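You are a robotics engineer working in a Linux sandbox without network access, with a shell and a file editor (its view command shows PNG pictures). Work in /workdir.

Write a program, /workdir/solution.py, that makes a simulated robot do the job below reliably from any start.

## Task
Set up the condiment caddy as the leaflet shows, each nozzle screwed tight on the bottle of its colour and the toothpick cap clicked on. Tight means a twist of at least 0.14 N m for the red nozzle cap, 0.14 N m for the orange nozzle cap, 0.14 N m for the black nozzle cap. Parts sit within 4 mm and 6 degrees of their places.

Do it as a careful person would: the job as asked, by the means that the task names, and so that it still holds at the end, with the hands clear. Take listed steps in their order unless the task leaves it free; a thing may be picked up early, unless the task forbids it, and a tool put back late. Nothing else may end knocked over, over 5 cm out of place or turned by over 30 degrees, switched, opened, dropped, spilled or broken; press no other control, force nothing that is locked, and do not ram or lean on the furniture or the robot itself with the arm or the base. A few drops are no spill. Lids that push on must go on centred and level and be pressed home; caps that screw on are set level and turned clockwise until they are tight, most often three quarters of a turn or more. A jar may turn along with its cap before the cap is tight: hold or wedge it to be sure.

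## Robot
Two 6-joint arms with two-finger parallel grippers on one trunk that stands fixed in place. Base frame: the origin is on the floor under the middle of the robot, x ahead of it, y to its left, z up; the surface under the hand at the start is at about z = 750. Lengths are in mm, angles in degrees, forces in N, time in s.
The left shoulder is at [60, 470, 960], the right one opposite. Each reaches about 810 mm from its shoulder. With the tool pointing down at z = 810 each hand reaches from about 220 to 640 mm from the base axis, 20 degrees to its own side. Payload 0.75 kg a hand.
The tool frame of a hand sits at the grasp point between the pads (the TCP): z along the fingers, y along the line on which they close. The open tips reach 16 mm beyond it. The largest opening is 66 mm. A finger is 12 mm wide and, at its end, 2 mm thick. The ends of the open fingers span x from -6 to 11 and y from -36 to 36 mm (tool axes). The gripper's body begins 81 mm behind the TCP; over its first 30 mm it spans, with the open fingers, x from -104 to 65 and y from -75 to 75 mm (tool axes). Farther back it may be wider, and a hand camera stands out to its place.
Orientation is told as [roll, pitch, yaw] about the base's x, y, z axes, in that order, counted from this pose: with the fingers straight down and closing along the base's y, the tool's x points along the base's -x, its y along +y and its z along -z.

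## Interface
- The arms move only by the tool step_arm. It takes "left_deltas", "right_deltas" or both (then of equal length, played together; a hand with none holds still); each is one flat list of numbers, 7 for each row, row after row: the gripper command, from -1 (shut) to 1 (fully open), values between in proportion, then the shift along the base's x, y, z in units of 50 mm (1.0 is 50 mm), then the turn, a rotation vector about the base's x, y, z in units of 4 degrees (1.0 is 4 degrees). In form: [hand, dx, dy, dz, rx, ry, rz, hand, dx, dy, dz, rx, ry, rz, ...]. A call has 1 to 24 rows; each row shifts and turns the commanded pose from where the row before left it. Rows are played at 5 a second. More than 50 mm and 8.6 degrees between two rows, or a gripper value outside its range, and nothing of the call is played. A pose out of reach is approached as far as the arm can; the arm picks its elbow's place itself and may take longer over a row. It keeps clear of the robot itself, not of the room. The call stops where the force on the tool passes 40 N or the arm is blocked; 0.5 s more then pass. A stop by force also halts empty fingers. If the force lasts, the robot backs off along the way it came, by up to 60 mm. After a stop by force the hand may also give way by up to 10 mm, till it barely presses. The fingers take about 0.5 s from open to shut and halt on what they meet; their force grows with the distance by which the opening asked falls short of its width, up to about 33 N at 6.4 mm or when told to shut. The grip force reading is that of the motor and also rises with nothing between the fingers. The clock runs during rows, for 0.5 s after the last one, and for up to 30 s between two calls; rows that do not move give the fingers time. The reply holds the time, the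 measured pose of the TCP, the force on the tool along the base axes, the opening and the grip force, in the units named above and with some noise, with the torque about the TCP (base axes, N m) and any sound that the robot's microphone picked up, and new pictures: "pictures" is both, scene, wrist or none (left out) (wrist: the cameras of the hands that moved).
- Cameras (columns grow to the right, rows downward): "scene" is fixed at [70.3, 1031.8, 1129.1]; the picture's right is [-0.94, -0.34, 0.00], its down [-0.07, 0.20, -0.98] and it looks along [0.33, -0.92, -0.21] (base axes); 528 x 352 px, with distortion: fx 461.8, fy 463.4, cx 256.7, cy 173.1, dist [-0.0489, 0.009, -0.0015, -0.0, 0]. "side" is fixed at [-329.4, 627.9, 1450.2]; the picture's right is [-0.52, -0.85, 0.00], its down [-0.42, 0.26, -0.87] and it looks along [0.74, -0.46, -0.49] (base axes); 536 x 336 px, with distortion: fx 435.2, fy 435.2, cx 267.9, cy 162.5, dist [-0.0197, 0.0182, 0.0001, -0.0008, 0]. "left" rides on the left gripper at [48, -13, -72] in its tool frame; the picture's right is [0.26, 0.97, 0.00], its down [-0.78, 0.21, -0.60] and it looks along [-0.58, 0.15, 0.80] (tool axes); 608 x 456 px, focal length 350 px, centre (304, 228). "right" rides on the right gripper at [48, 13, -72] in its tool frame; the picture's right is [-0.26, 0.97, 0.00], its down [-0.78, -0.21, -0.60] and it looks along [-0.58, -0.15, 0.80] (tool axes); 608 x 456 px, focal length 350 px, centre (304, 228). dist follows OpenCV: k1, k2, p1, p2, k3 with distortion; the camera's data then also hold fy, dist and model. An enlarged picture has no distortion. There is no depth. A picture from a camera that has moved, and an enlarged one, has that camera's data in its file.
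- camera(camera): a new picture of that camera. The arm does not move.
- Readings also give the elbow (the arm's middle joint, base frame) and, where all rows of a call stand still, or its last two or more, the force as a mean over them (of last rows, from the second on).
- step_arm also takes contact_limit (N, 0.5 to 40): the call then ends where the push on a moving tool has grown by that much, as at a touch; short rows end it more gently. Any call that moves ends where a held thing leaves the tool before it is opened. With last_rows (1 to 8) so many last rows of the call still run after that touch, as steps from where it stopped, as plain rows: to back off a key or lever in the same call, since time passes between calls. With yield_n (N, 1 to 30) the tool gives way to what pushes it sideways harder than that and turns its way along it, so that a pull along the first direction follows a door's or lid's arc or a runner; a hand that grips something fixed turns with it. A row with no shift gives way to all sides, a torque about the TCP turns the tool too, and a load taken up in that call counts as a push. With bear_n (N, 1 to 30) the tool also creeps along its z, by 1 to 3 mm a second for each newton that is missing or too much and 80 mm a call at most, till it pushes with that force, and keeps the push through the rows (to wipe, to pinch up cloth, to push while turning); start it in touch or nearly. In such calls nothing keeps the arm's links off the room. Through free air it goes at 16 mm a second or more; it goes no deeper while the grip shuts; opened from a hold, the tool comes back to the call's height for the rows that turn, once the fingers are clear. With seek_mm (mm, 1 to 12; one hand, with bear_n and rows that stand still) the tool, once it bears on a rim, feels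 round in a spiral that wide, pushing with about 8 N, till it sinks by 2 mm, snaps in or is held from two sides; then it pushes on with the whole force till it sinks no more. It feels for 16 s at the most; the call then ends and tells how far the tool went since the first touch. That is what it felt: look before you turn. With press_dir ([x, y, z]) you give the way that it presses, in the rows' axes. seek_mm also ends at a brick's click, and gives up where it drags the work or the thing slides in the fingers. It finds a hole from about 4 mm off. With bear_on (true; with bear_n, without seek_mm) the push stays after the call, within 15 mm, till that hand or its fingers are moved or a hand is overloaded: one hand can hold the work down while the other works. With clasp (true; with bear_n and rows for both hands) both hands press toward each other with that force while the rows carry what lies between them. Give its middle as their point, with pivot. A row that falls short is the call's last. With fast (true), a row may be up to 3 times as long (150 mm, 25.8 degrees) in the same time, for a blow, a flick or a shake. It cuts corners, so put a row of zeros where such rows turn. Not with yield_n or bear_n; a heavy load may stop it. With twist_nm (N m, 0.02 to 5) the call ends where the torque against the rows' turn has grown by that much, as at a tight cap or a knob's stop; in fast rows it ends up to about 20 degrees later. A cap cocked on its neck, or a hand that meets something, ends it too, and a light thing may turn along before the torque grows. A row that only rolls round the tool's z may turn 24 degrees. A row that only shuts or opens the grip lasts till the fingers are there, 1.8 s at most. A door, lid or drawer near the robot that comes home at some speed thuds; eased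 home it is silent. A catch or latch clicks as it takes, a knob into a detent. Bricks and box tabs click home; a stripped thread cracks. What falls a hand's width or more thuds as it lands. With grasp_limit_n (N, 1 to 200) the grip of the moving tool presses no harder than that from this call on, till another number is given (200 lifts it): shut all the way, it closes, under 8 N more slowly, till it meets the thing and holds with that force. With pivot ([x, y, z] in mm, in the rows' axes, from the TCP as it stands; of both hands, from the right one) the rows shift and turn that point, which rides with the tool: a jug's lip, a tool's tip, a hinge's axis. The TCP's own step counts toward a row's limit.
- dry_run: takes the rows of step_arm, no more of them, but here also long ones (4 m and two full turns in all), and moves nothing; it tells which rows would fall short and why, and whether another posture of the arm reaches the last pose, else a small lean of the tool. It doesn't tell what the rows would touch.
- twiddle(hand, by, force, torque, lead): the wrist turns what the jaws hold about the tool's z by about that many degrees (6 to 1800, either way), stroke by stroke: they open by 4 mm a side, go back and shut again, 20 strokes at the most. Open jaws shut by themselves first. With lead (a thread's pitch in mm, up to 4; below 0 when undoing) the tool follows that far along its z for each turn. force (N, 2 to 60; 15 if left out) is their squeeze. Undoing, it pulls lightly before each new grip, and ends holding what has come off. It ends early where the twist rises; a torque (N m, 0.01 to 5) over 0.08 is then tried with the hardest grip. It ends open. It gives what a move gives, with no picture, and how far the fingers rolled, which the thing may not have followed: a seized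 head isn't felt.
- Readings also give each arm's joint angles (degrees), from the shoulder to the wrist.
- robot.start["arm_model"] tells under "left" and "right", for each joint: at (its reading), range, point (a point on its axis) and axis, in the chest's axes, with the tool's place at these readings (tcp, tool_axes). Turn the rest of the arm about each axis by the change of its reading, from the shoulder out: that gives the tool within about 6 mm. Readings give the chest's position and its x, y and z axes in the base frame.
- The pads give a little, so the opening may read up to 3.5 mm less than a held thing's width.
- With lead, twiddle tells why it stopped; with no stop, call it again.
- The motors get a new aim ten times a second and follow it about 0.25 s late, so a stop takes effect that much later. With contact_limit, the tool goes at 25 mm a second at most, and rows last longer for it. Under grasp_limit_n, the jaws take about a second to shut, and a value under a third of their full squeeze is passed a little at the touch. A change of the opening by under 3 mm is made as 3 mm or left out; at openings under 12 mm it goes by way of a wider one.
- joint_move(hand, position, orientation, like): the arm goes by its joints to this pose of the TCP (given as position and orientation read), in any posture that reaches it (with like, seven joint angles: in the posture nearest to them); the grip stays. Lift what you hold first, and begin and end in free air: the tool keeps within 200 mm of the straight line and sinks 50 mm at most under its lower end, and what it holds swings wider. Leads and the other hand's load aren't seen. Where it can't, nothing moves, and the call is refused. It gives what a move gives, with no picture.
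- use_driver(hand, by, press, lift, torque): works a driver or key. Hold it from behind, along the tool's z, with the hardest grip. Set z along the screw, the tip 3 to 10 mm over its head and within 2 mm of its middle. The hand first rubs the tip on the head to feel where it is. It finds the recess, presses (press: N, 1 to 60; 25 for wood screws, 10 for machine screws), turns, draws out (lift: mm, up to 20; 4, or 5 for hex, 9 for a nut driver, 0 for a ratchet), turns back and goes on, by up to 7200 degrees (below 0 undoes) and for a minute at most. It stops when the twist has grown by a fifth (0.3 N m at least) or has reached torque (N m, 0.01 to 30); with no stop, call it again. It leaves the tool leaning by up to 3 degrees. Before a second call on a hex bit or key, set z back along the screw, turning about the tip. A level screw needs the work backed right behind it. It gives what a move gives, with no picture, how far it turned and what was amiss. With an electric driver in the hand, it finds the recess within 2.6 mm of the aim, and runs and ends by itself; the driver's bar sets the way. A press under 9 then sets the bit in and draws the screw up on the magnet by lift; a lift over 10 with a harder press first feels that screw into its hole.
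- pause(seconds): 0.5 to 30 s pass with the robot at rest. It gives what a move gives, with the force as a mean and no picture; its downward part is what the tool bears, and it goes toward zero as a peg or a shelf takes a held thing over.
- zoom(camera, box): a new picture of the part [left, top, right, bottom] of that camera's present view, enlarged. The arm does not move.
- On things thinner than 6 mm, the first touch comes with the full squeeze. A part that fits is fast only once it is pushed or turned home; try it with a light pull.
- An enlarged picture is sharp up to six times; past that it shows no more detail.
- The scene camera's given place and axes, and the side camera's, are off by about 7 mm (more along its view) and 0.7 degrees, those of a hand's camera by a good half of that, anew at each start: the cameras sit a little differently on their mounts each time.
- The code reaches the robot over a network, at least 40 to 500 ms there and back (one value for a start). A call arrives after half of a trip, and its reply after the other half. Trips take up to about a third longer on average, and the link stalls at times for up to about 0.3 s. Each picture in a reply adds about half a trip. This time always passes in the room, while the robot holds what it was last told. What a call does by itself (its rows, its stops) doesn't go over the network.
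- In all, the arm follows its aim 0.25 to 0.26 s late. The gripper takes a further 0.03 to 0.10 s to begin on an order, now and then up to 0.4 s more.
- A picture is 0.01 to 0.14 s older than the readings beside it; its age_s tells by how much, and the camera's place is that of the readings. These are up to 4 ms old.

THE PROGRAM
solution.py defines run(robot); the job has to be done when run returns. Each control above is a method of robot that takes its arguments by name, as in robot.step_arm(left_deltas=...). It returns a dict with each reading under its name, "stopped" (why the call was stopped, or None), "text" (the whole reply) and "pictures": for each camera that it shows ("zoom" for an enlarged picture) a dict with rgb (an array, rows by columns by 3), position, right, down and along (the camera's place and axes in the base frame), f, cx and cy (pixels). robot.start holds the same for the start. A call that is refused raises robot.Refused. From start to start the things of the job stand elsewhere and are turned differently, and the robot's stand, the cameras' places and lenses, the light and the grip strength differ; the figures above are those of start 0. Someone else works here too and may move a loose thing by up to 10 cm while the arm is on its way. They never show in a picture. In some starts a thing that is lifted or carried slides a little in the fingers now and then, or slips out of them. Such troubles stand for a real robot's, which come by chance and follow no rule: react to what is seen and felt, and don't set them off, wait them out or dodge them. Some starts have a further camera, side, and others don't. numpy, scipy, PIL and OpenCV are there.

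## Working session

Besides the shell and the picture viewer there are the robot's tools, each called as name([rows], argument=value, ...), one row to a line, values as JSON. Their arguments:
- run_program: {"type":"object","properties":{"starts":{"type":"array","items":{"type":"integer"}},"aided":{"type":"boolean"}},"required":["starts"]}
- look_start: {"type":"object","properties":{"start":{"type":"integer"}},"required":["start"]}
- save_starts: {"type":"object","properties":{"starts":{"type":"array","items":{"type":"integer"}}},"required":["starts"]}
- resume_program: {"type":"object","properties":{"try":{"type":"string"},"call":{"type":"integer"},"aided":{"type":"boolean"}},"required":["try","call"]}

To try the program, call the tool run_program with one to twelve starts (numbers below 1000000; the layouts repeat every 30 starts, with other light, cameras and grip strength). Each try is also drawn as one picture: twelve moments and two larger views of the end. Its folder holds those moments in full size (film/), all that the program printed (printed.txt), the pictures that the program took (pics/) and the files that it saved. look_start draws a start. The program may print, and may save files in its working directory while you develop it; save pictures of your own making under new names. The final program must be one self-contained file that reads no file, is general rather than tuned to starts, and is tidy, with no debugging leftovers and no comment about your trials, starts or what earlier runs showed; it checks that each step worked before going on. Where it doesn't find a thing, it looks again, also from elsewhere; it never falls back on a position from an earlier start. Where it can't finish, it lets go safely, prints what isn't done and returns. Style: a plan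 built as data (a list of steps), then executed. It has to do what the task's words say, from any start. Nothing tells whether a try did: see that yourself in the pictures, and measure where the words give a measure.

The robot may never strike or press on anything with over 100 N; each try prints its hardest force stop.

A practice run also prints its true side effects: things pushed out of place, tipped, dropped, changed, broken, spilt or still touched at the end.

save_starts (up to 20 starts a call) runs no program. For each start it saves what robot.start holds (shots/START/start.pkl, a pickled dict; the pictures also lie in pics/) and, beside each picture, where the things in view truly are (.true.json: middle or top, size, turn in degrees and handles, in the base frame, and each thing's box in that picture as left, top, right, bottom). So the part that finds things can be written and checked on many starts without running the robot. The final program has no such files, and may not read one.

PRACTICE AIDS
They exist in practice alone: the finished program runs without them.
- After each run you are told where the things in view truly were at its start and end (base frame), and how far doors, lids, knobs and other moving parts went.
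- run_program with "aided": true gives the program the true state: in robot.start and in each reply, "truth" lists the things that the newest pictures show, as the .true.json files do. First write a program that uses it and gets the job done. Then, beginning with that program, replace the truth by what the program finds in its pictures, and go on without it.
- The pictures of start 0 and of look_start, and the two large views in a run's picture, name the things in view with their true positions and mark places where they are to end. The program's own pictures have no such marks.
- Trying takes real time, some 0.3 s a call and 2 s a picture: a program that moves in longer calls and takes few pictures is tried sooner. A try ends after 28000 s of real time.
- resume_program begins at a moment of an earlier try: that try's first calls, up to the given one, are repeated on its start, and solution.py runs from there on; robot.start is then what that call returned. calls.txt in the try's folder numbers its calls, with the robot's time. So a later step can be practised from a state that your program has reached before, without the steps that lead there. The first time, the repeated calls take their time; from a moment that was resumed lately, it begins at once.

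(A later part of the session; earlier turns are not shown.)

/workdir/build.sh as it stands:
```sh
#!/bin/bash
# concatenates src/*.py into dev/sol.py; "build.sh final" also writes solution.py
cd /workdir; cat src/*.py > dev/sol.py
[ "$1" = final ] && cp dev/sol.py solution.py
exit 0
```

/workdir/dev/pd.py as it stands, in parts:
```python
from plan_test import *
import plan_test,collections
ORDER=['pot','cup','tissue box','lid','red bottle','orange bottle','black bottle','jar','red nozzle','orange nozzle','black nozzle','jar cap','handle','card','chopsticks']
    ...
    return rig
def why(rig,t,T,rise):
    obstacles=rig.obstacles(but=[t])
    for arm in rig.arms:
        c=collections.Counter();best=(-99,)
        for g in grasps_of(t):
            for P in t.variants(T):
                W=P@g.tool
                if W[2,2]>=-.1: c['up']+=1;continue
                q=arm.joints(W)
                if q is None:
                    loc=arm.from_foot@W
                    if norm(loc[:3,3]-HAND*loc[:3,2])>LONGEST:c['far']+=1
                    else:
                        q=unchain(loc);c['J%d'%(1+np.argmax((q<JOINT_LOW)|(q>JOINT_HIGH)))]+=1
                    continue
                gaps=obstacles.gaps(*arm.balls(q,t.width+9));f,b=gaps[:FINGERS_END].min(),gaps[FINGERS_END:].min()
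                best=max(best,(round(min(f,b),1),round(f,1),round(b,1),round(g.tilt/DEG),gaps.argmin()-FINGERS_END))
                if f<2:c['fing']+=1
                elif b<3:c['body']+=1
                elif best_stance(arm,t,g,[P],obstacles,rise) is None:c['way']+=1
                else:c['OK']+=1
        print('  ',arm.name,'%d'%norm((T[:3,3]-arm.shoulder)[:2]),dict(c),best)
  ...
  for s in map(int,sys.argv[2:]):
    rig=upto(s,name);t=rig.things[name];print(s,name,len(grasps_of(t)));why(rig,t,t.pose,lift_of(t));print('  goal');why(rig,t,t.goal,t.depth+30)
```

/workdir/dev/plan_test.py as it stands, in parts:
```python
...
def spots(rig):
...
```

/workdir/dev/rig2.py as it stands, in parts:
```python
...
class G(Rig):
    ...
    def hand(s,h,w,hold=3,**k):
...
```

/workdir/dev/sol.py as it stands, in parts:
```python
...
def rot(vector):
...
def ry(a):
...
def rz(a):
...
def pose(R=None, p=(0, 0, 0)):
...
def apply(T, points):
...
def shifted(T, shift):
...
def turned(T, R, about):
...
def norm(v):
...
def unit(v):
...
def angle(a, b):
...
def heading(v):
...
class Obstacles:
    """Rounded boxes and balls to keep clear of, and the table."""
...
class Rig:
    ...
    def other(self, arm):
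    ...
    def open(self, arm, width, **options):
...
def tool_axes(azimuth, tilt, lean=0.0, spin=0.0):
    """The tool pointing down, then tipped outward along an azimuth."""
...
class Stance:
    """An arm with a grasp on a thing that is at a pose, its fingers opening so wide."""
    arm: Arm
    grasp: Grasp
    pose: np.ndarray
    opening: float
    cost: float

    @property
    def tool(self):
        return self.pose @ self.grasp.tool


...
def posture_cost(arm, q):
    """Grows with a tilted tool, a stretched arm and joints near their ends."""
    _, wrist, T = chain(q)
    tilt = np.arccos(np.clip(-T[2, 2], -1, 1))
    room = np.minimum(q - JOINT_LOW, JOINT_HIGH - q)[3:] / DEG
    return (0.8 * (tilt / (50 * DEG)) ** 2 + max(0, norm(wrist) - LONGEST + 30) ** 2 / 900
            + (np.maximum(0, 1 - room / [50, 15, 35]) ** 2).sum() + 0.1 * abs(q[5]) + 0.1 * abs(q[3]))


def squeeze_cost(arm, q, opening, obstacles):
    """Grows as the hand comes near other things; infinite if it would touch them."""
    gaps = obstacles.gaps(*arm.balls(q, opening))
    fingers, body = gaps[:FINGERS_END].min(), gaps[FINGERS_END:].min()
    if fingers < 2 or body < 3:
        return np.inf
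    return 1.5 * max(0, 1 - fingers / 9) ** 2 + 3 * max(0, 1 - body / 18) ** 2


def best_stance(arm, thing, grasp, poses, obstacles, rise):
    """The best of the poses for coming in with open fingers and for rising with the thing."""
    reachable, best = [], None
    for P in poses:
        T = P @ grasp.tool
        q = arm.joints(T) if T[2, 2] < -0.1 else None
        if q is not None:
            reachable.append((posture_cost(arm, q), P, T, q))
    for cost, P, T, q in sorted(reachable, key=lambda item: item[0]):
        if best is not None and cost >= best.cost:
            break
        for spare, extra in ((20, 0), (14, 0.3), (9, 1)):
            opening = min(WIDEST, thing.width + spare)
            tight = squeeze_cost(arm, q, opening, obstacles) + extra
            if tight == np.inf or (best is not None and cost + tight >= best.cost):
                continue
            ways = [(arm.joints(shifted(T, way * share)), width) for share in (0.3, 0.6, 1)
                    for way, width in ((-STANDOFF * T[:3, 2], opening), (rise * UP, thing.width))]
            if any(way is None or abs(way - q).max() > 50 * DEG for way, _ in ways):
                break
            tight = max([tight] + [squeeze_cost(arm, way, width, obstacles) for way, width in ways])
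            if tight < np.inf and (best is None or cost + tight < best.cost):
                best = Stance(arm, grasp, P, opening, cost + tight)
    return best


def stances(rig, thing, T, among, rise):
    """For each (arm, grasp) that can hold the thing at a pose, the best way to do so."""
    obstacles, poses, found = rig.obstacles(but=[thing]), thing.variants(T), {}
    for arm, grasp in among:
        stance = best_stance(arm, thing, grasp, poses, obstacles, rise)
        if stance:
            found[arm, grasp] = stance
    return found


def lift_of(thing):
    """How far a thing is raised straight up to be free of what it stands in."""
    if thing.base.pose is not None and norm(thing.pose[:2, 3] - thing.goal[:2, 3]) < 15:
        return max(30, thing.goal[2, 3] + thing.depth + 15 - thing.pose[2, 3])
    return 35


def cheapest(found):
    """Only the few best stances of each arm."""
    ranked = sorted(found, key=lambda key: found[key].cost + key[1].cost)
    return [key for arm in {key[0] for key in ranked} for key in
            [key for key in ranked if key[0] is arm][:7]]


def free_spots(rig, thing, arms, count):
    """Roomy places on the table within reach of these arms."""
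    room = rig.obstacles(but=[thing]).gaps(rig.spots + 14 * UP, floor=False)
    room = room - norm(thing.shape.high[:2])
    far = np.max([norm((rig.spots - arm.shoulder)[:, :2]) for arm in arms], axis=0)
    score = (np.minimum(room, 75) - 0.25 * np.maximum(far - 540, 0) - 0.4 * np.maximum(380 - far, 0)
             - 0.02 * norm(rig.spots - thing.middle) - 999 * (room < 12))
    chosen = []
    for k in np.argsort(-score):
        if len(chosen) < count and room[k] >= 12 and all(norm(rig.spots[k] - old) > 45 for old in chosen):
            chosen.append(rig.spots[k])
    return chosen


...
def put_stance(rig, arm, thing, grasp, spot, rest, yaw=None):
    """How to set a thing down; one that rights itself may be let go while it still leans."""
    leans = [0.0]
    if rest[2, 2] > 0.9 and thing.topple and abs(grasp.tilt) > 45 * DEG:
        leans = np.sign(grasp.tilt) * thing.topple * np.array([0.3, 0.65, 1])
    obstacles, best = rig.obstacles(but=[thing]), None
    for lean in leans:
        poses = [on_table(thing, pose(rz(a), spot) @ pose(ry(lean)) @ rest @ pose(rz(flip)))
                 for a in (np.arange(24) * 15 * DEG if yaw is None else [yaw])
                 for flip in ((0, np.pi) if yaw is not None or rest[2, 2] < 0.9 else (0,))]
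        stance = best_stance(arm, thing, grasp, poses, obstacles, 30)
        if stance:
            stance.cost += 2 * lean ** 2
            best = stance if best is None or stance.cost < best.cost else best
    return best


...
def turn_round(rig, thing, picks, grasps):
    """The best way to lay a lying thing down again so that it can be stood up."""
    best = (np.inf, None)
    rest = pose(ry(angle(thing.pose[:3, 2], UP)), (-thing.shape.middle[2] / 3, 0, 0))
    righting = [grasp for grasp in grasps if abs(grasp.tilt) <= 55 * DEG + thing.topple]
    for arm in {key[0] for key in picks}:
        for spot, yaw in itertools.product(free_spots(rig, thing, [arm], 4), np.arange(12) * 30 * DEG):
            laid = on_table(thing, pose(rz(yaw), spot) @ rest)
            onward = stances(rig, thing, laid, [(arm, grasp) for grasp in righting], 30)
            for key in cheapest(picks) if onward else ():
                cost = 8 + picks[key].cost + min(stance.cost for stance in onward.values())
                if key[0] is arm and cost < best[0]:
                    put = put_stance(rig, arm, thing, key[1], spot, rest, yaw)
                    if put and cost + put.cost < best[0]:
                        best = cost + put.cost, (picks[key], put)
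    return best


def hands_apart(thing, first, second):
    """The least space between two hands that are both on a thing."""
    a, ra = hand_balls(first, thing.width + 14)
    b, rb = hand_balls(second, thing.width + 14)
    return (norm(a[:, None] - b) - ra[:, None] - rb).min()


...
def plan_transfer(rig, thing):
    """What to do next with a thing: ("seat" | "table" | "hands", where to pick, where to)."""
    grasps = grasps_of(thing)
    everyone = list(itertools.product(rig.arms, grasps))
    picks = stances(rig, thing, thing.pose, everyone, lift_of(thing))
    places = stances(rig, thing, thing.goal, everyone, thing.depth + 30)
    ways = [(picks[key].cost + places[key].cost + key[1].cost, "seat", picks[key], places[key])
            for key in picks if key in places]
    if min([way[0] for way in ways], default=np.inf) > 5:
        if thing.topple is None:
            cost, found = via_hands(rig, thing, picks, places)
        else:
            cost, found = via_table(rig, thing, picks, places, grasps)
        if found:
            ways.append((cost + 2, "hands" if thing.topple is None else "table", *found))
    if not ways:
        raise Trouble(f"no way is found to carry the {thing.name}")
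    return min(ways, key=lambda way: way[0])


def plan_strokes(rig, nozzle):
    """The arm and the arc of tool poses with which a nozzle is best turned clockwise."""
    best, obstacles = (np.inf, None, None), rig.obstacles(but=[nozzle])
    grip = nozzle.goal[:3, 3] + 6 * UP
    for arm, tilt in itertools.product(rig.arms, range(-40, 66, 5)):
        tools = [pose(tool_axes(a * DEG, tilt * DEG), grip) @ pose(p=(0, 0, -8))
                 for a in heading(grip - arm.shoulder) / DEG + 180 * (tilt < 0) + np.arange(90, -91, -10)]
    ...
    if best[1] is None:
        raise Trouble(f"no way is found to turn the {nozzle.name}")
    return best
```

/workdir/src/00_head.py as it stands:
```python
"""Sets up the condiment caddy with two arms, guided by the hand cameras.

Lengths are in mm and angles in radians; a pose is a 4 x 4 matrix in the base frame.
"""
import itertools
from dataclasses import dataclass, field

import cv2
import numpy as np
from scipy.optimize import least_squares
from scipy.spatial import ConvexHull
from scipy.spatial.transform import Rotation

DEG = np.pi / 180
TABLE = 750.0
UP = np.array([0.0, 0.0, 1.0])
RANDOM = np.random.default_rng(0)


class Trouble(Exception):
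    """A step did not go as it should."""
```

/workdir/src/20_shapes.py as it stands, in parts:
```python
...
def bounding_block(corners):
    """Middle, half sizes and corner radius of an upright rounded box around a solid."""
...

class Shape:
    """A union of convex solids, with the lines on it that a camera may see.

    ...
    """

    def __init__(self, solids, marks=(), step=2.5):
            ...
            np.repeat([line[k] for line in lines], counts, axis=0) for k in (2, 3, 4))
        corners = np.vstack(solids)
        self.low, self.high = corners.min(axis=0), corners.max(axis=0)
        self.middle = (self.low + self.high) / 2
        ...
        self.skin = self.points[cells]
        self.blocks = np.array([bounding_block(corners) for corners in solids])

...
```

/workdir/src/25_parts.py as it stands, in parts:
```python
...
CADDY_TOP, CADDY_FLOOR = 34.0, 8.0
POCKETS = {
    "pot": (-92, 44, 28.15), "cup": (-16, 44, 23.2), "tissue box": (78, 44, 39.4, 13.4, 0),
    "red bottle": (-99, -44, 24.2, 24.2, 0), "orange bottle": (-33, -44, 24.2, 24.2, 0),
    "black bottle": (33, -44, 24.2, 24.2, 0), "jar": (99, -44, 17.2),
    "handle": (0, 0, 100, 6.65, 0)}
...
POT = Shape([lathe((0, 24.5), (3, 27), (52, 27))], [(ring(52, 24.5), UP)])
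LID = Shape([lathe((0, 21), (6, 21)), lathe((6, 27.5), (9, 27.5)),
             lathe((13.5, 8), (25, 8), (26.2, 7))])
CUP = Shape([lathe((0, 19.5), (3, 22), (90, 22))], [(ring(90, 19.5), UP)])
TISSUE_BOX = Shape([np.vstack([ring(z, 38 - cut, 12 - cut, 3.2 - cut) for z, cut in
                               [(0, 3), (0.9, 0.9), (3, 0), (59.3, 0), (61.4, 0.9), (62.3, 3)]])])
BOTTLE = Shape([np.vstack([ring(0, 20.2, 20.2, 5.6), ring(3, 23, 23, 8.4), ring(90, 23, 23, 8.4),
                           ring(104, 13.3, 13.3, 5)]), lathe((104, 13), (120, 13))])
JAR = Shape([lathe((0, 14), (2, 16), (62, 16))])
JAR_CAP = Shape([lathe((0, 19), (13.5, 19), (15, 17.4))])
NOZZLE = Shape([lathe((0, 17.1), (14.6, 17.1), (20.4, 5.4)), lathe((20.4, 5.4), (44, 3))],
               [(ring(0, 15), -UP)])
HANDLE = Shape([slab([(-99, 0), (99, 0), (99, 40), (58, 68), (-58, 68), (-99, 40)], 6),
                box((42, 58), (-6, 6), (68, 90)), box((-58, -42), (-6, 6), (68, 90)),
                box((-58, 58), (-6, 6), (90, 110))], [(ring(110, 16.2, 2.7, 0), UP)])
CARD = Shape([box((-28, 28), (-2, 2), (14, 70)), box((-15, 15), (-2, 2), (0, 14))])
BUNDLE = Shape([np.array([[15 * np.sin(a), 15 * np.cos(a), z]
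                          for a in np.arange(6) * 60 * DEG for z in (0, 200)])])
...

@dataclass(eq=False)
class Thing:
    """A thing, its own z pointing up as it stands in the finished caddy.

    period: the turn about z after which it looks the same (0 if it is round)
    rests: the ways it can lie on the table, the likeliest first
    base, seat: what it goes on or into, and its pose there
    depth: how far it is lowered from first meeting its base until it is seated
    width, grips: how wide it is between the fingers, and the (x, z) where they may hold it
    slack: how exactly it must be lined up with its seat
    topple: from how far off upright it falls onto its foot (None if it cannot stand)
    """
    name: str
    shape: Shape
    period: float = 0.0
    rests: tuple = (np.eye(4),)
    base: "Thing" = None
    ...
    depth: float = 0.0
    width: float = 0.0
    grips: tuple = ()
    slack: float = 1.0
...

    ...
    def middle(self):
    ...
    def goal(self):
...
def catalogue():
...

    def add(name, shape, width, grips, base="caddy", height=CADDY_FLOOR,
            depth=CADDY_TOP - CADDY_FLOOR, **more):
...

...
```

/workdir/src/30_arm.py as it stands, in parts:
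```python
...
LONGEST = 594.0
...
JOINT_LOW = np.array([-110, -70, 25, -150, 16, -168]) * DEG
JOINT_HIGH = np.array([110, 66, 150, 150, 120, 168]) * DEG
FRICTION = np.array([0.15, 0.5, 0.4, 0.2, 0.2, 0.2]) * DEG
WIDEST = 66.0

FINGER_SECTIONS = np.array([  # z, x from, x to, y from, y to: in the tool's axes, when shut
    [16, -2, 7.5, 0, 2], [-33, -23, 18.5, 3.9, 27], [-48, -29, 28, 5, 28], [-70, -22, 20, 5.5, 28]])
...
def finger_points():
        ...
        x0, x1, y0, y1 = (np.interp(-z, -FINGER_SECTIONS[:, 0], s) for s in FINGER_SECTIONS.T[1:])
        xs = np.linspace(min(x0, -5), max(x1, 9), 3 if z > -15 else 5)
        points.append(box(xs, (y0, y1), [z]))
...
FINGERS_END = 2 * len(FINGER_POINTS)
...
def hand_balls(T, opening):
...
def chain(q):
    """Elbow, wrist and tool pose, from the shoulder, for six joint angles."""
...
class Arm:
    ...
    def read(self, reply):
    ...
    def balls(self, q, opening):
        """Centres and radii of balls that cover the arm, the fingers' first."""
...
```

```bash
cd /workdir; python3 - <<'E'
import re
p='src/20_shapes.py';s=open(p).read()
s=s.replace('''class Shape:
    """A union''','''def slices(corners):
    """A solid in three layers if it narrows much toward its top, else whole."""
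    levels = np.unique(corners[:, 2])
    knee, top = (corners[corners[:, 2] == z] for z in levels[-2:])
    if len(levels) < 3 or np.ptp(knee[:, 0]) - np.ptp(top[:, 0]) < 10:
        return [corners]
    waist = (knee[:, None] + top).reshape(-1, 3) / 2
    return [corners[corners[:, 2] < levels[-1]], np.vstack([knee, waist]), np.vstack([waist, top])]


class Shape:
    """A union''')
s=s.replace("self.blocks = np.array([bounding_block(corners) for corners in solids])","self.blocks = np.array([bounding_block(part) for solid in solids for part in slices(solid)])")
s=s.replace("        corners = np.vstack(solids)\n","        self.corners = corners = np.vstack(solids)\n")
open(p,'w').write(s)
p='src/25_parts.py';s=open(p).read()
s=s.replace('''@dataclass(eq=False)
class Thing:''','''@dataclass
class Grip:
    """A point of a thing where the fingers may close on it: along its y, turned by spin.

    bite: how far the fingertips may reach past the point
    """
    z: float
    width: float
    x: float = 0.0
    bite: float = 12.0
    spin: float = 0.0
    cost: float = 0.0


@dataclass(eq=False)
class Thing:''')
s=s.replace("    width, grips: how wide it is between the fingers, and the (x, z) where they may hold it\n","")
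s=s.replace("    width: float = 0.0\n    grips","    grips")
a=s.index("    def add(name");
s=s[:a]+'''    def add(name, shape, grips, base="caddy", height=CADDY_FLOOR, depth=CADDY_TOP - CADDY_FLOOR,
            **more):
        x, y = POCKETS.get(name, (0, 0))[:2]
        things[name] = Thing(name, shape, base=things[base], seat=pose(p=(x, y, height)),
                             depth=depth, grips=grips, **more)

    def across(z, width, x, bite=12.0):
        return [Grip(z, width, k * x, bite, cost=0.4 * abs(k)) for k in (0, -1, 1)]

    in_rack = dict(period=180 * DEG, rests=(pose(p=(0, 0, 8)),), slack=0.6, topple=None)
    by_neck = [Grip(114, 26, bite=7, spin=k * 15 * DEG, cost=3) for k in range(6)]
    add("pot", POT, [Grip(42, 54)])
    add("cup", CUP, [Grip(73, 44)])
    add("tissue box", TISSUE_BOX, across(47, 24, 20), period=180 * DEG)
    add("lid", LID, [Grip(20, 16)], "pot", 46, 6)
    add("jar", JAR, [Grip(48, 32)])
    add("jar cap", JAR_CAP, [Grip(9.5, 38)], "jar", 54, 8, slack=0.7)
    for colour in ("red", "orange", "black"):
        add(colour + " bottle", BOTTLE, [Grip(78, 46), *by_neck], period=90 * DEG)
        add(colour + " nozzle", NOZZLE, [Grip(9.5, 34, bite=8)], colour + " bottle", 114, 6, slack=0.8,
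            rests=(pose(ry(115.7 * DEG), (-7, 0, 21.8)), np.eye(4)), topple=31 * DEG)
    add("handle", HANDLE, across(101, 12, 45, 9), **in_rack)
    add("card", CARD, across(57, 4, 18, 8), "handle", 96, 14, **in_rack)
    add("chopsticks", BUNDLE, [Grip(z, 30, bite=7, cost=abs(z - 125) / 100) for z in (125, 150, 178, 85)],
        "cup", 3, 87, period=60 * DEG, rests=(pose(ry(90 * DEG), (-100, 0, 13.3)),), slack=1.3,
        topple=None)
    return things


'''
open(p,'w').write(s)
p='src/30_arm.py';s=open(p).read()
s=s.replace("min(x0, -5), max(x1, 9)","min(x0, -3.3), max(x1, 8.8)")
s=s.replace("WIDEST = 66.0\n","WIDEST = 66.0\nPAD, TIP = 2.75, 16.0  # x of the pads' middle and z of their tips, in the tool's axes\n")
open(p,'w').write(s)
E
cat > src/70_plan.py <<'E'
# ---------------------------------------------------------------- choosing grasps

STANDOFF = 50.0


@dataclass(eq=False)
class Grasp:
    """tool: the tool's pose in the thing's frame; point: where it holds the thing."""
    tool: np.ndarray
    point: np.ndarray
    width: float
    cost: float = 0.0

    @property
    def tilt(self):
        return angle(self.tool[:3, 2], -UP)


@dataclass
class Stance:
    """An arm with a grasp on a thing that is at a pose, its fingers opening so wide."""
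    arm: Arm
    grasp: Grasp
    pose: np.ndarray
    opening: float
    cost: float

    @property
    def tool(self):
        return self.pose @ self.grasp.tool


def lying(thing):
    return thing.pose[2, 2] < 0.7


def grasps_of(thing, fine):
    """Grasps that keep the hand clear of the thing itself and the fingertips above its foot."""
    itself, found = Obstacles([(thing.shape, np.eye(4))]), []
    steepest = 150 if lying(thing) else 70
    for grip, tilt in itertools.product(thing.grips, range(-steepest, steepest + 1, 5 if fine else 10)):
        point = np.array([grip.x, 0, grip.z])
        for bite in np.arange(grip.bite, 2.9, -0.5) if fine or grip.cost < 2 else ():
            T = pose(tool_axes(grip.spin, tilt * DEG), point) @ pose(p=(-PAD, 0, bite - TIP))
            centres, radii = hand_balls(T, grip.width + 10)
            gaps = itself.gaps(centres, radii, floor=False)
            if gaps[:FINGERS_END].min() > 2 and gaps[FINGERS_END:].min() > 3 and centres[:6, 2].min() > 2.5:
                found.append(Grasp(T, point, grip.width, grip.cost))
                break
    return found


def posture_cost(q):
    """Grows with a tilted tool, a stretched arm and joints near their ends."""
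    _, wrist, T = chain(q)
    tilt = np.arccos(np.clip(-T[2, 2], -1, 1))
    room = np.minimum(q - JOINT_LOW, JOINT_HIGH - q)[3:] / DEG
    return (0.8 * (tilt / (50 * DEG)) ** 2 + max(0, norm(wrist) - LONGEST + 30) ** 2 / 900
            + (np.maximum(0, 1 - room / [50, 15, 35]) ** 2).sum() + 0.1 * abs(q[5]) + 0.1 * abs(q[3]))


def squeeze_cost(arm, q, opening, obstacles):
    """Grows as the hand comes near other things; infinite if it would touch them."""
    centres, radii = arm.balls(q, opening)
    gaps, heights = obstacles.gaps(centres, radii, floor=False), centres[:, 2] - radii - TABLE
    fingers, body = gaps[:FINGERS_END].min(), np.minimum(gaps, heights)[FINGERS_END:].min()
    if min(fingers, heights.min()) < 2 or body < 3:
        return np.inf
    return 2.5 * max(0, 1 - fingers / 9) ** 2 + 3 * max(0, 1 - body / 18) ** 2


def best_stance(arm, grasp, poses, obstacles, rise):
    """The best of the poses for coming in with open fingers and for rising with the thing."""
    reachable, best = [], None
    for P in poses:
        T = P @ grasp.tool
        q = arm.joints(T) if T[2, 2] < 0.05 else None
        if q is not None:
            reachable.append((posture_cost(q) + grasp.cost, P, T, q))
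    for cost, P, T, q in sorted(reachable, key=lambda item: item[0]):
        for spare, extra in ((20, 0), (14, 0.3), (9, 1)):
            if best is not None and cost + extra >= best.cost:
                break
            opening = min(WIDEST, grasp.width + spare)
            tight = squeeze_cost(arm, q, opening, obstacles)
            if tight == np.inf or (best is not None and cost + extra + tight >= best.cost):
                continue
            ways = [(arm.joints(shifted(T, way * share)), width) for share in (0.3, 0.6, 1)
                    for way, width in ((-STANDOFF * T[:3, 2], opening), (rise * UP, grasp.width))]
            if any(way is None or abs(way - q).max() > 50 * DEG for way, _ in ways):
                break
            tight = max([tight] + [squeeze_cost(arm, way, width, obstacles) for way, width in ways])
            if tight < np.inf and (best is None or cost + extra + tight < best.cost):
                best = Stance(arm, grasp, P, opening, cost + extra + tight)
    return best


def stances(rig, thing, T, among, rise, strain=0.0):
    """For each (arm, grasp) that can hold the thing at a pose, the best way to do so.

    With strain, the fingers meet the thing askew by that angle and turn it as they take it.
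    """
    obstacles, variants, found = rig.obstacles(but=[thing]), thing.variants(T), {}
    axis = T[:3, 0] if thing.topple is None and not lying(thing) else UP
    for arm, grasp in among:
        poses = variants if not strain else [
            turned(P, rot(axis * turn), apply(P, grasp.point)) for P in variants for turn in (strain, -strain)]
        stance = best_stance(arm, grasp, poses, obstacles, rise)
        if stance:
            found[arm, grasp] = stance
    return found


def lift_of(thing):
    """How far a thing is raised straight up to be free of what it stands in."""
    if thing.base.pose is not None and norm(thing.pose[:2, 3] - thing.goal[:2, 3]) < 15:
        return max(30, thing.goal[2, 3] + thing.depth + 15 - thing.pose[2, 3])
    return 30


def cheapest(found, count=7):
    """Only the few best stances of each arm."""
    ranked = sorted(found, key=lambda key: found[key].cost)
    return [key for arm in dict.fromkeys(key[0] for key in ranked) for key in
            [key for key in ranked if key[0] is arm][:count]]


def free_spots(rig, thing, arms, count):
    """Roomy places on the table within reach of these arms."""
    room = rig.obstacles(but=[thing]).gaps(rig.spots + 12 * UP, floor=False)
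    room = room - norm(thing.shape.high[:2])
    far = np.max([norm((rig.spots - arm.shoulder)[:, :2]) for arm in arms], axis=0)
    score = (np.minimum(room, 75) - 0.25 * np.maximum(far - 540, 0) - 0.4 * np.maximum(380 - far, 0)
             - 0.02 * norm(rig.spots - thing.middle) - 999 * (room < 12))
    chosen = []
    for k in np.argsort(-score):
        if len(chosen) < count and room[k] >= 12 and all(norm(rig.spots[k] - old) > 45 for old in chosen):
            chosen.append(rig.spots[k])
    return chosen


def on_table(thing, T):
    return shifted(T, (TABLE - apply(T, thing.shape.corners)[:, 2].min()) * UP)


def put_stance(rig, arm, thing, grasp, spot, rest, yaw=None):
    """How to set a thing down; one that rights itself may be let go while it still leans."""
    leans = [0.0]
    if rest[2, 2] > 0.9 and thing.topple and grasp.tilt > 45 * DEG:
        leans = thing.topple * np.array([0.3, 0.65, 1])
    hinge = unit(np.cross(grasp.tool[:3, 2], -UP))
    obstacles, best = rig.obstacles(but=[thing]), None
    for lean in leans:
        poses = [on_table(thing, P @ pose(rot(lean * hinge)))
                 for a in (np.arange(0, thing.period or 0.1, 15 * DEG) if yaw is None else [yaw])
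                 for P in thing.variants(pose(rz(a), spot) @ rest)]
        stance = best_stance(arm, grasp, poses, obstacles, 25)
        if stance:
            stance.cost += 2 * lean ** 2
            best = stance if best is None or stance.cost < best.cost else best
    return best


def via_table(rig, thing, picks, places):
    """The best way to stand the thing on the table where the next transfer seats it."""
    best, takers = (np.inf, None), cheapest(places)
    givers = cheapest({key: picks[key] for key in picks if key[1].tilt <= 65 * DEG + thing.topple})
    for giver, taker in itertools.product(rig.arms, repeat=2):
        first, second = ([key for key in keys if key[0] is arm]
                         for keys, arm in ((givers, giver), (takers, taker)))
        for spot in free_spots(rig, thing, [giver, taker], 5) if first and second else ():
            for yaw in np.arange(0, thing.period or 0.1, 15 * DEG):
                onward = stances(rig, thing, pose(rz(yaw), spot), second, 30)
                rest = min([9.0 if lying(thing) else np.inf] + [
                    stance.cost + places[key].cost for key, stance in onward.items()])
                for key in first:
                    if picks[key].cost + rest < best[0]:
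                        put = put_stance(rig, giver, thing, key[1], spot, np.eye(4), yaw)
                        if put and picks[key].cost + put.cost + rest < best[0]:
                            best = picks[key].cost + put.cost + rest, (picks[key], put)
    return best


def turn_round(rig, thing, picks, grasps):
    """The best way to lay a lying thing down again so that it can be stood up."""
    best = (np.inf, None)
    rest = pose(ry(angle(thing.pose[:3, 2], UP)), (-thing.shape.middle[2] / 3, 0, 0))
    righting = [grasp for grasp in grasps if grasp.tilt <= 55 * DEG + thing.topple]
    for arm in dict.fromkeys(key[0] for key in picks):
        for spot, yaw in itertools.product(free_spots(rig, thing, [arm], 3), np.arange(12) * 30 * DEG):
            laid = on_table(thing, pose(rz(yaw), spot) @ rest)
            onward = stances(rig, thing, laid, [(arm, grasp) for grasp in righting[::2]], 30)
            for key in cheapest(picks, 4) if onward else ():
                cost = 8 + picks[key].cost + min(stance.cost for stance in onward.values())
                if key[0] is arm and cost < best[0]:
                    put = put_stance(rig, arm, thing, key[1], spot, rest, yaw)
                    if put and cost + put.cost < best[0]:
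                        best = cost + put.cost, (picks[key], put)
    return best


def hands_apart(first, second):
    """The least space between two hands that are both on a thing."""
    (a, ra), (b, rb) = (hand_balls(grasp.tool, grasp.width + 16) for grasp in (first, second))
    return (cdist(a, b) - ra[:, None] - rb).min()


def meeting(giver, given, taker, taken, obstacles):
    """The best place in the air for two hands to hold a thing, pointing at each other."""
    across = unit(given.tool[:3, 2] - taken.tool[:3, 2])
    down = given.tool[:3, 2] + taken.tool[:3, 2] - 0.2 * UP
    down = unit(down - across * (across @ down))
    inward = np.array([0, -giver.side, 0])
    square = (np.array([inward, -UP, np.cross(inward, -UP)]).T
              @ np.array([across, down, np.cross(across, down)]))
    best = None
    for x, z, roll in itertools.product((330, 400), (960, 1030), (0, -25, -50)):
        R = ry(roll * DEG) @ square
        P, cost = pose(R, np.array([x, 0, z]) - R @ (given.point + taken.point) / 2), 0.0
        for arm, T in ((giver, P @ given.tool), (taker, P @ taken.tool)):
            q, away = arm.joints(T), arm.joints(shifted(T, -STANDOFF * T[:3, 2]))
            if q is None or away is None:
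                break
            cost += 0.5 * posture_cost(q) + squeeze_cost(arm, q, WIDEST, obstacles)
        else:
            if cost < (best.cost if best else np.inf):
                best = Stance(taker, taken, P, taken.width + 20, cost)
    return best


def via_hands(rig, thing, picks, places):
    """The best way to pass the thing to the other hand."""
    best, obstacles, tried = (np.inf, None), rig.obstacles(but=[thing]), 0
    pairs = [(pick.cost + place.cost, pick, place) for pick in picks.values()
             for place in places.values() if pick.arm is not place.arm]
    for cost, pick, place in sorted(pairs, key=lambda pair: pair[0]):
        if cost + 1 >= best[0] or tried > 60:
            break
        for variant in thing.variants(np.eye(4)):
            grasp = place.grasp
            taken = Grasp(variant @ grasp.tool, apply(variant, grasp.point), grasp.width)
            apart = hands_apart(pick.grasp, taken)
            total = cost + 4 * max(0, 1 - apart / 25) ** 2
            if apart >= 9 and total + 1 < best[0]:
                tried += 1
                meet = meeting(pick.arm, pick.grasp, place.arm, taken, obstacles)
                if meet and total + meet.cost < best[0] and obstacles.gaps(
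                        apply(meet.pose, thing.shape.skin)).min() > 25:
                    best = total + meet.cost, (pick, meet)
    return best


def ways_on(rig, thing, picks, places, grasps):
    """The ways to go on from these picks: (cost, "seat" | "table" | "hands", pick, where to)."""
    ways = [(picks[key].cost + places[key].cost, "seat", picks[key], places[key])
            for key in picks if key in places]
    if min([way[0] for way in ways], default=np.inf) > 5:
        if thing.topple is None:
            kind, (cost, found) = "hands", via_hands(rig, thing, picks, places)
        else:
            kind, (cost, found) = "table", via_table(rig, thing, picks, places)
            if not found and not ways and lying(thing):
                cost, found = turn_round(rig, thing, picks, grasps)
        if found:
            ways.append((cost + 2, kind, *found))
    return ways


def plan_transfer(rig, thing):
    """The best next move for a thing; awkward grasps are tried only if plain ones fail."""
    ways = []
    for level, strain in enumerate((0, 0, 8, 15, 22, 29, 36)):
        if level < 2:
            grasps = grasps_of(thing, level > 0)
            everyone = list(itertools.product(rig.arms, grasps))
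            places = stances(rig, thing, thing.goal, everyone, thing.depth + 25)
        picks = stances(rig, thing, thing.pose, everyone, lift_of(thing), strain * DEG)
        ways += [(cost + strain / 3, *way) for cost, *way in ways_on(rig, thing, picks, places, grasps)]
        if ways and min(way[0] for way in ways) < 9 + 2.5 * level:
            break
    if not ways:
        raise Trouble(f"no way is found to carry the {thing.name}")
    return min(ways, key=lambda way: way[0])


def plan_strokes(rig, nozzle):
    """The arm and the arc of tool poses with which a nozzle is best turned clockwise."""
    best, obstacles, grip = (np.inf, None, None), rig.obstacles(but=[nozzle]), nozzle.grips[0]
    point = nozzle.goal[:3, 3] + (grip.z - 3) * UP
    for arm, tilt in itertools.product(rig.arms, range(-40, 66, 5)):
        tools = [pose(tool_axes(a * DEG, tilt * DEG), point) @ pose(p=(-PAD, 0, grip.bite - TIP))
                 for a in heading(point - arm.shoulder) / DEG + 180 * (tilt < 0) + np.arange(90, -91, -10)]
        joints = [arm.joints(T) for T in tools]
        costs = [np.inf if q is None else posture_cost(q)
                 + squeeze_cost(arm, q, grip.width + 12, obstacles) for q in joints]
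        for first, last in itertools.combinations(range(len(tools)), 2):
            if not 3 <= last - first <= 12 or max(costs[first:last + 1]) == np.inf:
                continue
            if abs(np.diff(joints[first:last + 1], axis=0)).max() > 25 * DEG:
                continue
            cost = max(costs[first:last + 1]) + 14 / (last - first)
            if cost < best[0] and all(arm.joints(shifted(T, -STANDOFF * T[:3, 2])) is not None
                                      for T in (tools[first], tools[last])):
                best = cost, arm, tools[first:last + 1]
    if best[1] is None:
        raise Trouble(f"no way is found to turn the {nozzle.name}")
    return best


E
sed -i 's/^from scipy.spatial.transform/from scipy.spatial.distance import cdist\nfrom scipy.spatial.transform/' src/00_head.py
./build.sh; cd dev; export OMP_NUM_THREADS=1; (timeout 550 python3 plan_test.py $(seq 0 2 14) > p0.txt 2>&1 &  timeout 550 python3 plan_test.py $(seq 1 2 15) > p1.txt 2>&1; wait); cat p0.txt p1.txt
```

```text
0 7s oB:L0_2 R10=0 |rN:L80=3 @R10/120/1 |oN:L70=4 @R0/120/1 |kN:FAIL(to ca) |handle:L60>7 |card:L40>5 |chop:R80=4 
2 15s oB:L0_2 R10=0 |rN:L125_11 L80=3 @R0/120/1 |oN:L60=3 @R0/120/1 |kN:L70_5 R20=0 @R0/120/1 |handle:L30>6 |chop:L80>5 
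4 7s lid:R10_4 L30=1 |kB:L30_5 R20=0 |oN:L70=3 @L25/100/2 |rN:L70=3 @L15/100/2 |kN:L80=3 @R15/120/1 |handle:L20>6 |card:L20>5 
6 12s kB:L40_4 R0=0 |rB:L10_2 R0=0 |kN:L80_5 R20=0 @R0/120/1 |oN:L90_7 R20=0 @R0/120/1 |rN:L115_11 L80_5 R20=0 @R0/120/1 |handle:L60>7 |card:L40>5 
8 14s rN:L80=3 @L10/120/1 |oN:L70_5 R10=0 @R0/120/1 |kN:L90_8 R10=0 @R0/120/1 |handle:L20>6 |chop:L80>5 
10 13s oB:L0_2 R10=0 |kB:R55=9 |rN:L70=3 @R30/100/2 |oN:R80=3 @R20/120/2 |kN:R70=3 @R0/120/1 |handle:L35>12 |card:L40>5 |chop:L45>13 
12 19s kB:L50=8 |oB:L40=7 |kN:L60=4 @R30/120/2 |oN:L70=4 @R5/120/1 |rN:L70=3 @R0/120/1 |jar cap:FAIL(to ca) |handle:L40>8 
14 10s kB:L50=8 |jar:R0_3 L40=1 |oB:L0_5 R50=3 |kN:R70=4 @R45/60/4 |oN:L70_5 R30=1 @R40/80/3 |rN:L70_5 R20=0 @R35/100/2 |handle:L55=14 |card:L40>6 
1 12s rN:L110_11 L60=3 @L10/120/1 |oN:R70=3 @R10/120/1 |kN:L70=4 @R0/120/1 |handle:L20>6 |chop:R140>7 
3 9s kB:L0_3 R30=1 |kN:L70=3 @R40/100/2 |oN:L90_7 R20=0 @R25/100/2 |rN:L80_4 R10=0 @R15/120/2 |jar cap:R10_4 L30=2 |handle:L15>17 |card:L15>10 
5 20s oN:L125_11 L60=3 @R0/120/1 |rN:L80=3 @L0/120/1 |kN:L80=4 @R0/120/1 |handle:L40>6 |chop:L50=7 
7 19s rB:L10_3 R30=1 |oB:L10_3 R20=0 |kB:L30_4 R10=0 |rN:L115_10 L80=3 @R35/80/2 |oN:L115_10 L80_4 R20=0 @R30/120/2 |kN:L70_5 R20=0 @R10/120/1 |handle:FAIL(to ca) |card:L5>14 |chop:L45>16 
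9 16s jar:R10_3 L30=1 |oB:L0_3 R40=1 |rB:L0_3 R20=0 |kN:L115_11 L80=3 @R45/60/4 |oN:L10_3 R30=1 @R35/80/2 |rN:L70_7 R20=0 @R30/120/2 |jar cap:R0_4 L30=1 |handle:L15>10 |card:L20>5 
11 10s oB:L0_3 R30=1 |jar:R10_2 L20=0 |rB:L40_4 R20=1 |kN:L70=3 @L40/80/3 |oN:L70=4 @R40/100/2 |rN:L80_5 R20=0 @R30/120/2 |jar cap:R0_3 L20=1 
13 10s tis:R0_3 R40=1 |jar:R20_5 L50=3 |kB:L0_3 R40=1 |oB:L10_3 R20=0 |rB:L10_2 R10=0 |kN:L90_8 R30=1 @R40/60/3 |oN:R70=3 @R30/100/2 |rN:L80_5 R10=0 @R10/120/1 |jar cap:R10_5 L50=3 |handle:L40>8 |card:L30>5 
15 18s tis:R20_4 L40=1 |kN:L120_11 L80=3 @R35/100/2 |oN:L70=3 @R15/120/2 |rN:L80=4 @R0/120/1 |jar cap:FAIL(to ca) |handle:L20=5 |chop:L60=5 
```

```bash
cd /workdir/dev; export OMP_NUM_THREADS=1; python3 - <<'E'
s=open('pd.py').read()
s=s.replace("def why(rig,t,T,rise):","def why(rig,t,T,rise,strain=0):").replace("grasps_of(t)","grasps_of(t,True)").replace("for P in t.variants(T):","for P in [turned(P,rot((T[:3,0] if t.topple is None and not lying(t) else UP)*k*DEG),apply(P,g.point)) for P in t.variants(T) for k in {strain,-strain}]:").replace("t.width+9","g.width+9").replace("best_stance(arm,t,g","best_stance(arm,g").replace("round(min(f,b),1),round(f,1),round(b,1),round(g.tilt/DEG),gaps.argmin()-FINGERS_END","*map(float,(round(min(f,b),1),round(f,1),round(b,1),round(g.tilt/DEG),gaps.argmin()-FINGERS_END))").replace("lift_of(t));","lift_of(t),int(os.environ.get('ST',0)));").replace("import plan_test,","import os,plan_test,")
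open('pd.py','w').write(s)
E
(timeout 550 python3 plan_test.py $(seq 16 2 29) > p0.txt 2>&1 &  timeout 550 python3 plan_test.py $(seq 17 2 29) > p1.txt 2>&1; wait); cat p0.txt p1.txt;  python3 pd.py 'jar cap' 12 15; ST=36 python3 pd.py handle 7;ST=36 python3 pd.py 'black nozzle' 0
```

```text
16 30s jar:FAIL(to ca) |oB:L45=8 |rB:FAIL(to ca) |kN:L80=3 @R35/100/2 |oN:L70=4 @R20/120/2 |rN:L70_13 FAIL(to ca) |handle:L30=11 
18 25s pot:FAIL(to ca) |oN:L70=4 @L0/120/1 |kN:L75_8 L10=0 @R0/120/1 |rN:L80=5 @L0/120/1 |handle:L20=5 |chop:L30=7 
20 16s oB:L50=9 |rN:L120_11 L70=3 @R25/100/2 |oN:L70=3 @R10/120/1 |kN:L80_4 R0=0 @R0/120/1 |handle:L40>6 |chop:R100>6 
22 7s kB:L60_6 R0=0 |rN:L70=4 @L30/120/2 |oN:L80=3 @R5/120/1 |kN:L70=4 @R0/120/1 |handle:L30>9 
24 7s pot:R0_4 L20=2 |lid:R50=4 |oN:L70=3 @L30/120/2 |kN:L70=3 @R15/120/1 |rN:L80=3 @L0/120/1 |handle:L50>7 
26 12s kB:L35=7 |rN:L70=3 @L15/120/1 |oN:L80=3 @R10/120/1 |kN:R80=3 @R0/120/1 |handle:L40>10 |chop:L80=4 
28 44s oB:L30=4 |kB:L0_2 R10=0 |rN:L70=4 @R0/120/1 |oN:L70_6 R20=0 @R0/120/1 |kN:L120_11 L80_5 R0=0 @R0/120/1 |handle:L20>6 |chop:FAIL(to ca) 
17 9s oB:L10_2 R0=0 |rN:R70=3 @R15/120/2 |oN:L90=6 @R0/120/1 |kN:L70=4 @R0/120/1 |handle:L30>6 |card:L30>5 
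19 23s rN:L70=3 @R10/120/1 |oN:R115_11 R80=3 @R0/120/1 |kN:L80=5 @R0/120/1 |handle:L30>6 |chop:L60=4 
21 10s pot:R10_4 L30=2 |lid:R10_3 L30=1 |kB:L35=7 |oN:L80=3 @L30/100/2 |kN:L80=3 @R30/100/2 |rN:L80=3 @L15/120/2 |handle:L30>6 |card:L60=4 
23 31s rN:L80=3 @R0/120/1 |oN:L115_11 L80=4 @R0/120/1 |kN:R120_11 R80=3 @R0/120/1 |handle:L20=5 |chop:R95>16 
25 14s oB:L40_5 L20=1 |kB:L0_3 R30=1 |rN:L80=3 @L10/120/1 |oN:L80=4 @R0/120/1 |kN:R85=7 @R0/120/1 |handle:L30>6 
27 15s jar:R0_2 L10=0 |oB:R50=4 |kN:L125_11 L80=3 @R30/120/2 |oN:L70=4 @R5/120/1 |rN:L70_7 R40=2 @R0/120/1 |handle:L30=4 |chop:R110>5 
29 33s rN:L90=5 @R0/120/1 |oN:R115_11 R80=3 @R0/120/1 |kN:R135_12 R70=3 @R0/120/1 |handle:L60>8 |chop:R130>6   File "/workdir/dev/pd.py", line 25
    best=max(best,(*map(float,(round(min(f,b),1),round(f,1),round(b,1),round(g.tilt/DEG),gaps.argmin()-FINGERS_END))))
                   ^^^^^^^^^^^^^^^^^^^^^^^^^^^^^^^^^^^^^^^^^^^^^^^^^^^^^^^^^^^^^^^^^^^^^^^^^^^^^^^^^^^^^^^^^^^^^^^^^
SyntaxError: cannot use starred expression here
  File "/workdir/dev/pd.py", line 25
    best=max(best,(*map(float,(round(min(f,b),1),round(f,1),round(b,1),round(g.tilt/DEG),gaps.argmin()-FINGERS_END))))
                   ^^^^^^^^^^^^^^^^^^^^^^^^^^^^^^^^^^^^^^^^^^^^^^^^^^^^^^^^^^^^^^^^^^^^^^^^^^^^^^^^^^^^^^^^^^^^^^^^^
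SyntaxError: cannot use starred expression here
  File "/workdir/dev/pd.py", line 25
    best=max(best,(*map(float,(round(min(f,b),1),round(f,1),round(b,1),round(g.tilt/DEG),gaps.argmin()-FINGERS_END))))
                   ^^^^^^^^^^^^^^^^^^^^^^^^^^^^^^^^^^^^^^^^^^^^^^^^^^^^^^^^^^^^^^^^^^^^^^^^^^^^^^^^^^^^^^^^^^^^^^^^^
SyntaxError: cannot use starred expression here
```

```bash
cd /workdir/dev; export OMP_NUM_THREADS=1; sed -i 's/best=max(best,(\*map(float,/best=max(best,tuple(map(float,/' pd.py; python3 pd.py 'jar cap' 12 15; ST=36 python3 pd.py handle 7;ST=36 python3 pd.py 'black nozzle' 0; python3 pd.py jar 16;  python3 pd.py pot 18; python3 pd.py chopsticks 28
```

```text
12 jar cap 29
   left 693 {'far': 601, 'J2': 33, 'fing': 25, 'J4': 8, 'J5': 14, 'body': 7, 'OK': 6, 'way': 2} (2.3, 2.3, 15.3, 35.0, -156.0)
   right 375 {'J2': 28, 'fing': 84, 'J4': 32, 'body': 193, 'OK': 268, 'way': 16, 'J5': 24, 'J6': 51} (2.5, 2.5, 43.6, 5.0, -156.0)
  goal
   left 775 {'far': 684, 'J2': 12} (-99,)
   right 658 {'far': 542, 'fing': 109, 'body': 20, 'J4': 8, 'J2': 2, 'OK': 1, 'J5': 10, 'J6': 4} (3.4, 3.4, 12.6, 65.0, -41.0)
15 jar cap 29
   left 880 {'far': 696} (-99,)
   right 230 {'fing': 18, 'J3': 207, 'J2': 8, 'body': 100, 'OK': 260, 'J6': 102, 'way': 1} (2.5, 2.5, 39.6, 5.0, -160.0)
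  goal
   left 687 {'far': 587, 'fing': 80, 'J4': 6, 'J2': 1, 'OK': 1, 'body': 11, 'J5': 6, 'J6': 4} (3.4, 3.4, 8.1, 65.0, -121.0)
   right 675 {'far': 569, 'J2': 5, 'body': 17, 'fing': 83, 'J4': 6, 'OK': 2, 'J5': 10, 'J6': 4} (3.4, 3.4, 12.6, 65.0, -41.0)
7 handle 80
   left 717 {'far': 320} (-99,)
   right 906 {'far': 320} (-99,)
  goal
   left 803 {'far': 160} (-99,)
   right 622 {'fing': 35, 'far': 104, 'OK': 21} (4.5, 4.5, 38.6, 35.0, -67.0)
0 black nozzle 61
   left 781 {'up': 1856, 'far': 1072} (-99,)
   right 731 {'up': 1856, 'far': 968, 'J2': 104} (-99,)
  goal
   left 766 {'up': 672, 'far': 762, 'fing': 20, 'J4': 4, 'J5': 4, 'J6': 2} (1.1, 1.1, 5.5, 60.0, -94.0)
   right 479 {'up': 672, 'OK': 478, 'body': 8, 'far': 146, 'J2': 7, 'fing': 52, 'J4': 22, 'J5': 15, 'way': 43, 'J6': 21} (8.9, 8.9, 54.3, 80.0, -70.0)
16 jar 29
   left 920 {'far': 696} (-99,)
   right 600 {'body': 63, 'J2': 17, 'far': 395, 'J4': 10, 'OK': 175, 'way': 19, 'J5': 10, 'J6': 7} (36.2, 36.2, 44.1, 55.0, -156.0)
  goal
   left 621 {'body': 13, 'J4': 10, 'fing': 79, 'far': 476, 'OK': 97, 'way': 7, 'J5': 8, 'J6': 6} (12.2, 12.2, 27.2, 70.0, -156.0)
   right 676 {'far': 578, 'J2': 12, 'fing': 75, 'J4': 6, 'body': 10, 'J5': 11, 'J6': 4} (-6.6, -6.6, -1.4, 40.0, -115.0)
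18 pot 29
   left 840 {'far': 696} (-99,)
   right 430 {'J2': 25, 'body': 105, 'J4': 26, 'far': 34, 'OK': 437, 'way': 24, 'J5': 15, 'J6': 30} (30.2, 30.2, 38.1, 55.0, -156.0)
  goal
   left 558 {'far': 255, 'J2': 12, 'fing': 33, 'body': 91, 'J4': 16, 'OK': 246, 'J5': 11, 'J6': 12, 'way': 20} (4.2, 4.2, 12.1, 55.0, -156.0)
   right 676 {'body': 32, 'J2': 13, 'far': 577, 'J4': 6, 'J5': 10, 'OK': 49, 'J6': 4, 'way': 5} (4.2, 4.2, 12.1, 55.0, -156.0)
28 chopsticks 198
   left 683 {'far': 216, 'up': 620, 'J2': 39, 'body': 122, 'fing': 153, 'J4': 33, 'J6': 5} (-12.0, 6.0, -12.0, 90.0, 16.0)
   right 324 {'body': 106, 'fing': 230, 'up': 620, 'J5': 17, 'J2': 50, 'far': 156, 'J4': 6, 'J6': 3} (-12.0, 6.0, -12.0, 90.0, 14.0)
  goal
   left 695 {'up': 540, 'far': 516, 'fing': 68, 'body': 6, 'OK': 42, 'way': 16} (20.1, 20.1, 38.7, 50.0, -51.0)
   right 529 {'up': 540, 'fing': 129, 'far': 278, 'J4': 54, 'J5': 14, 'J6': 25, 'way': 50, 'OK': 94, 'body': 4} (28.4, 28.4, 79.8, 10.0, -155.0)
```

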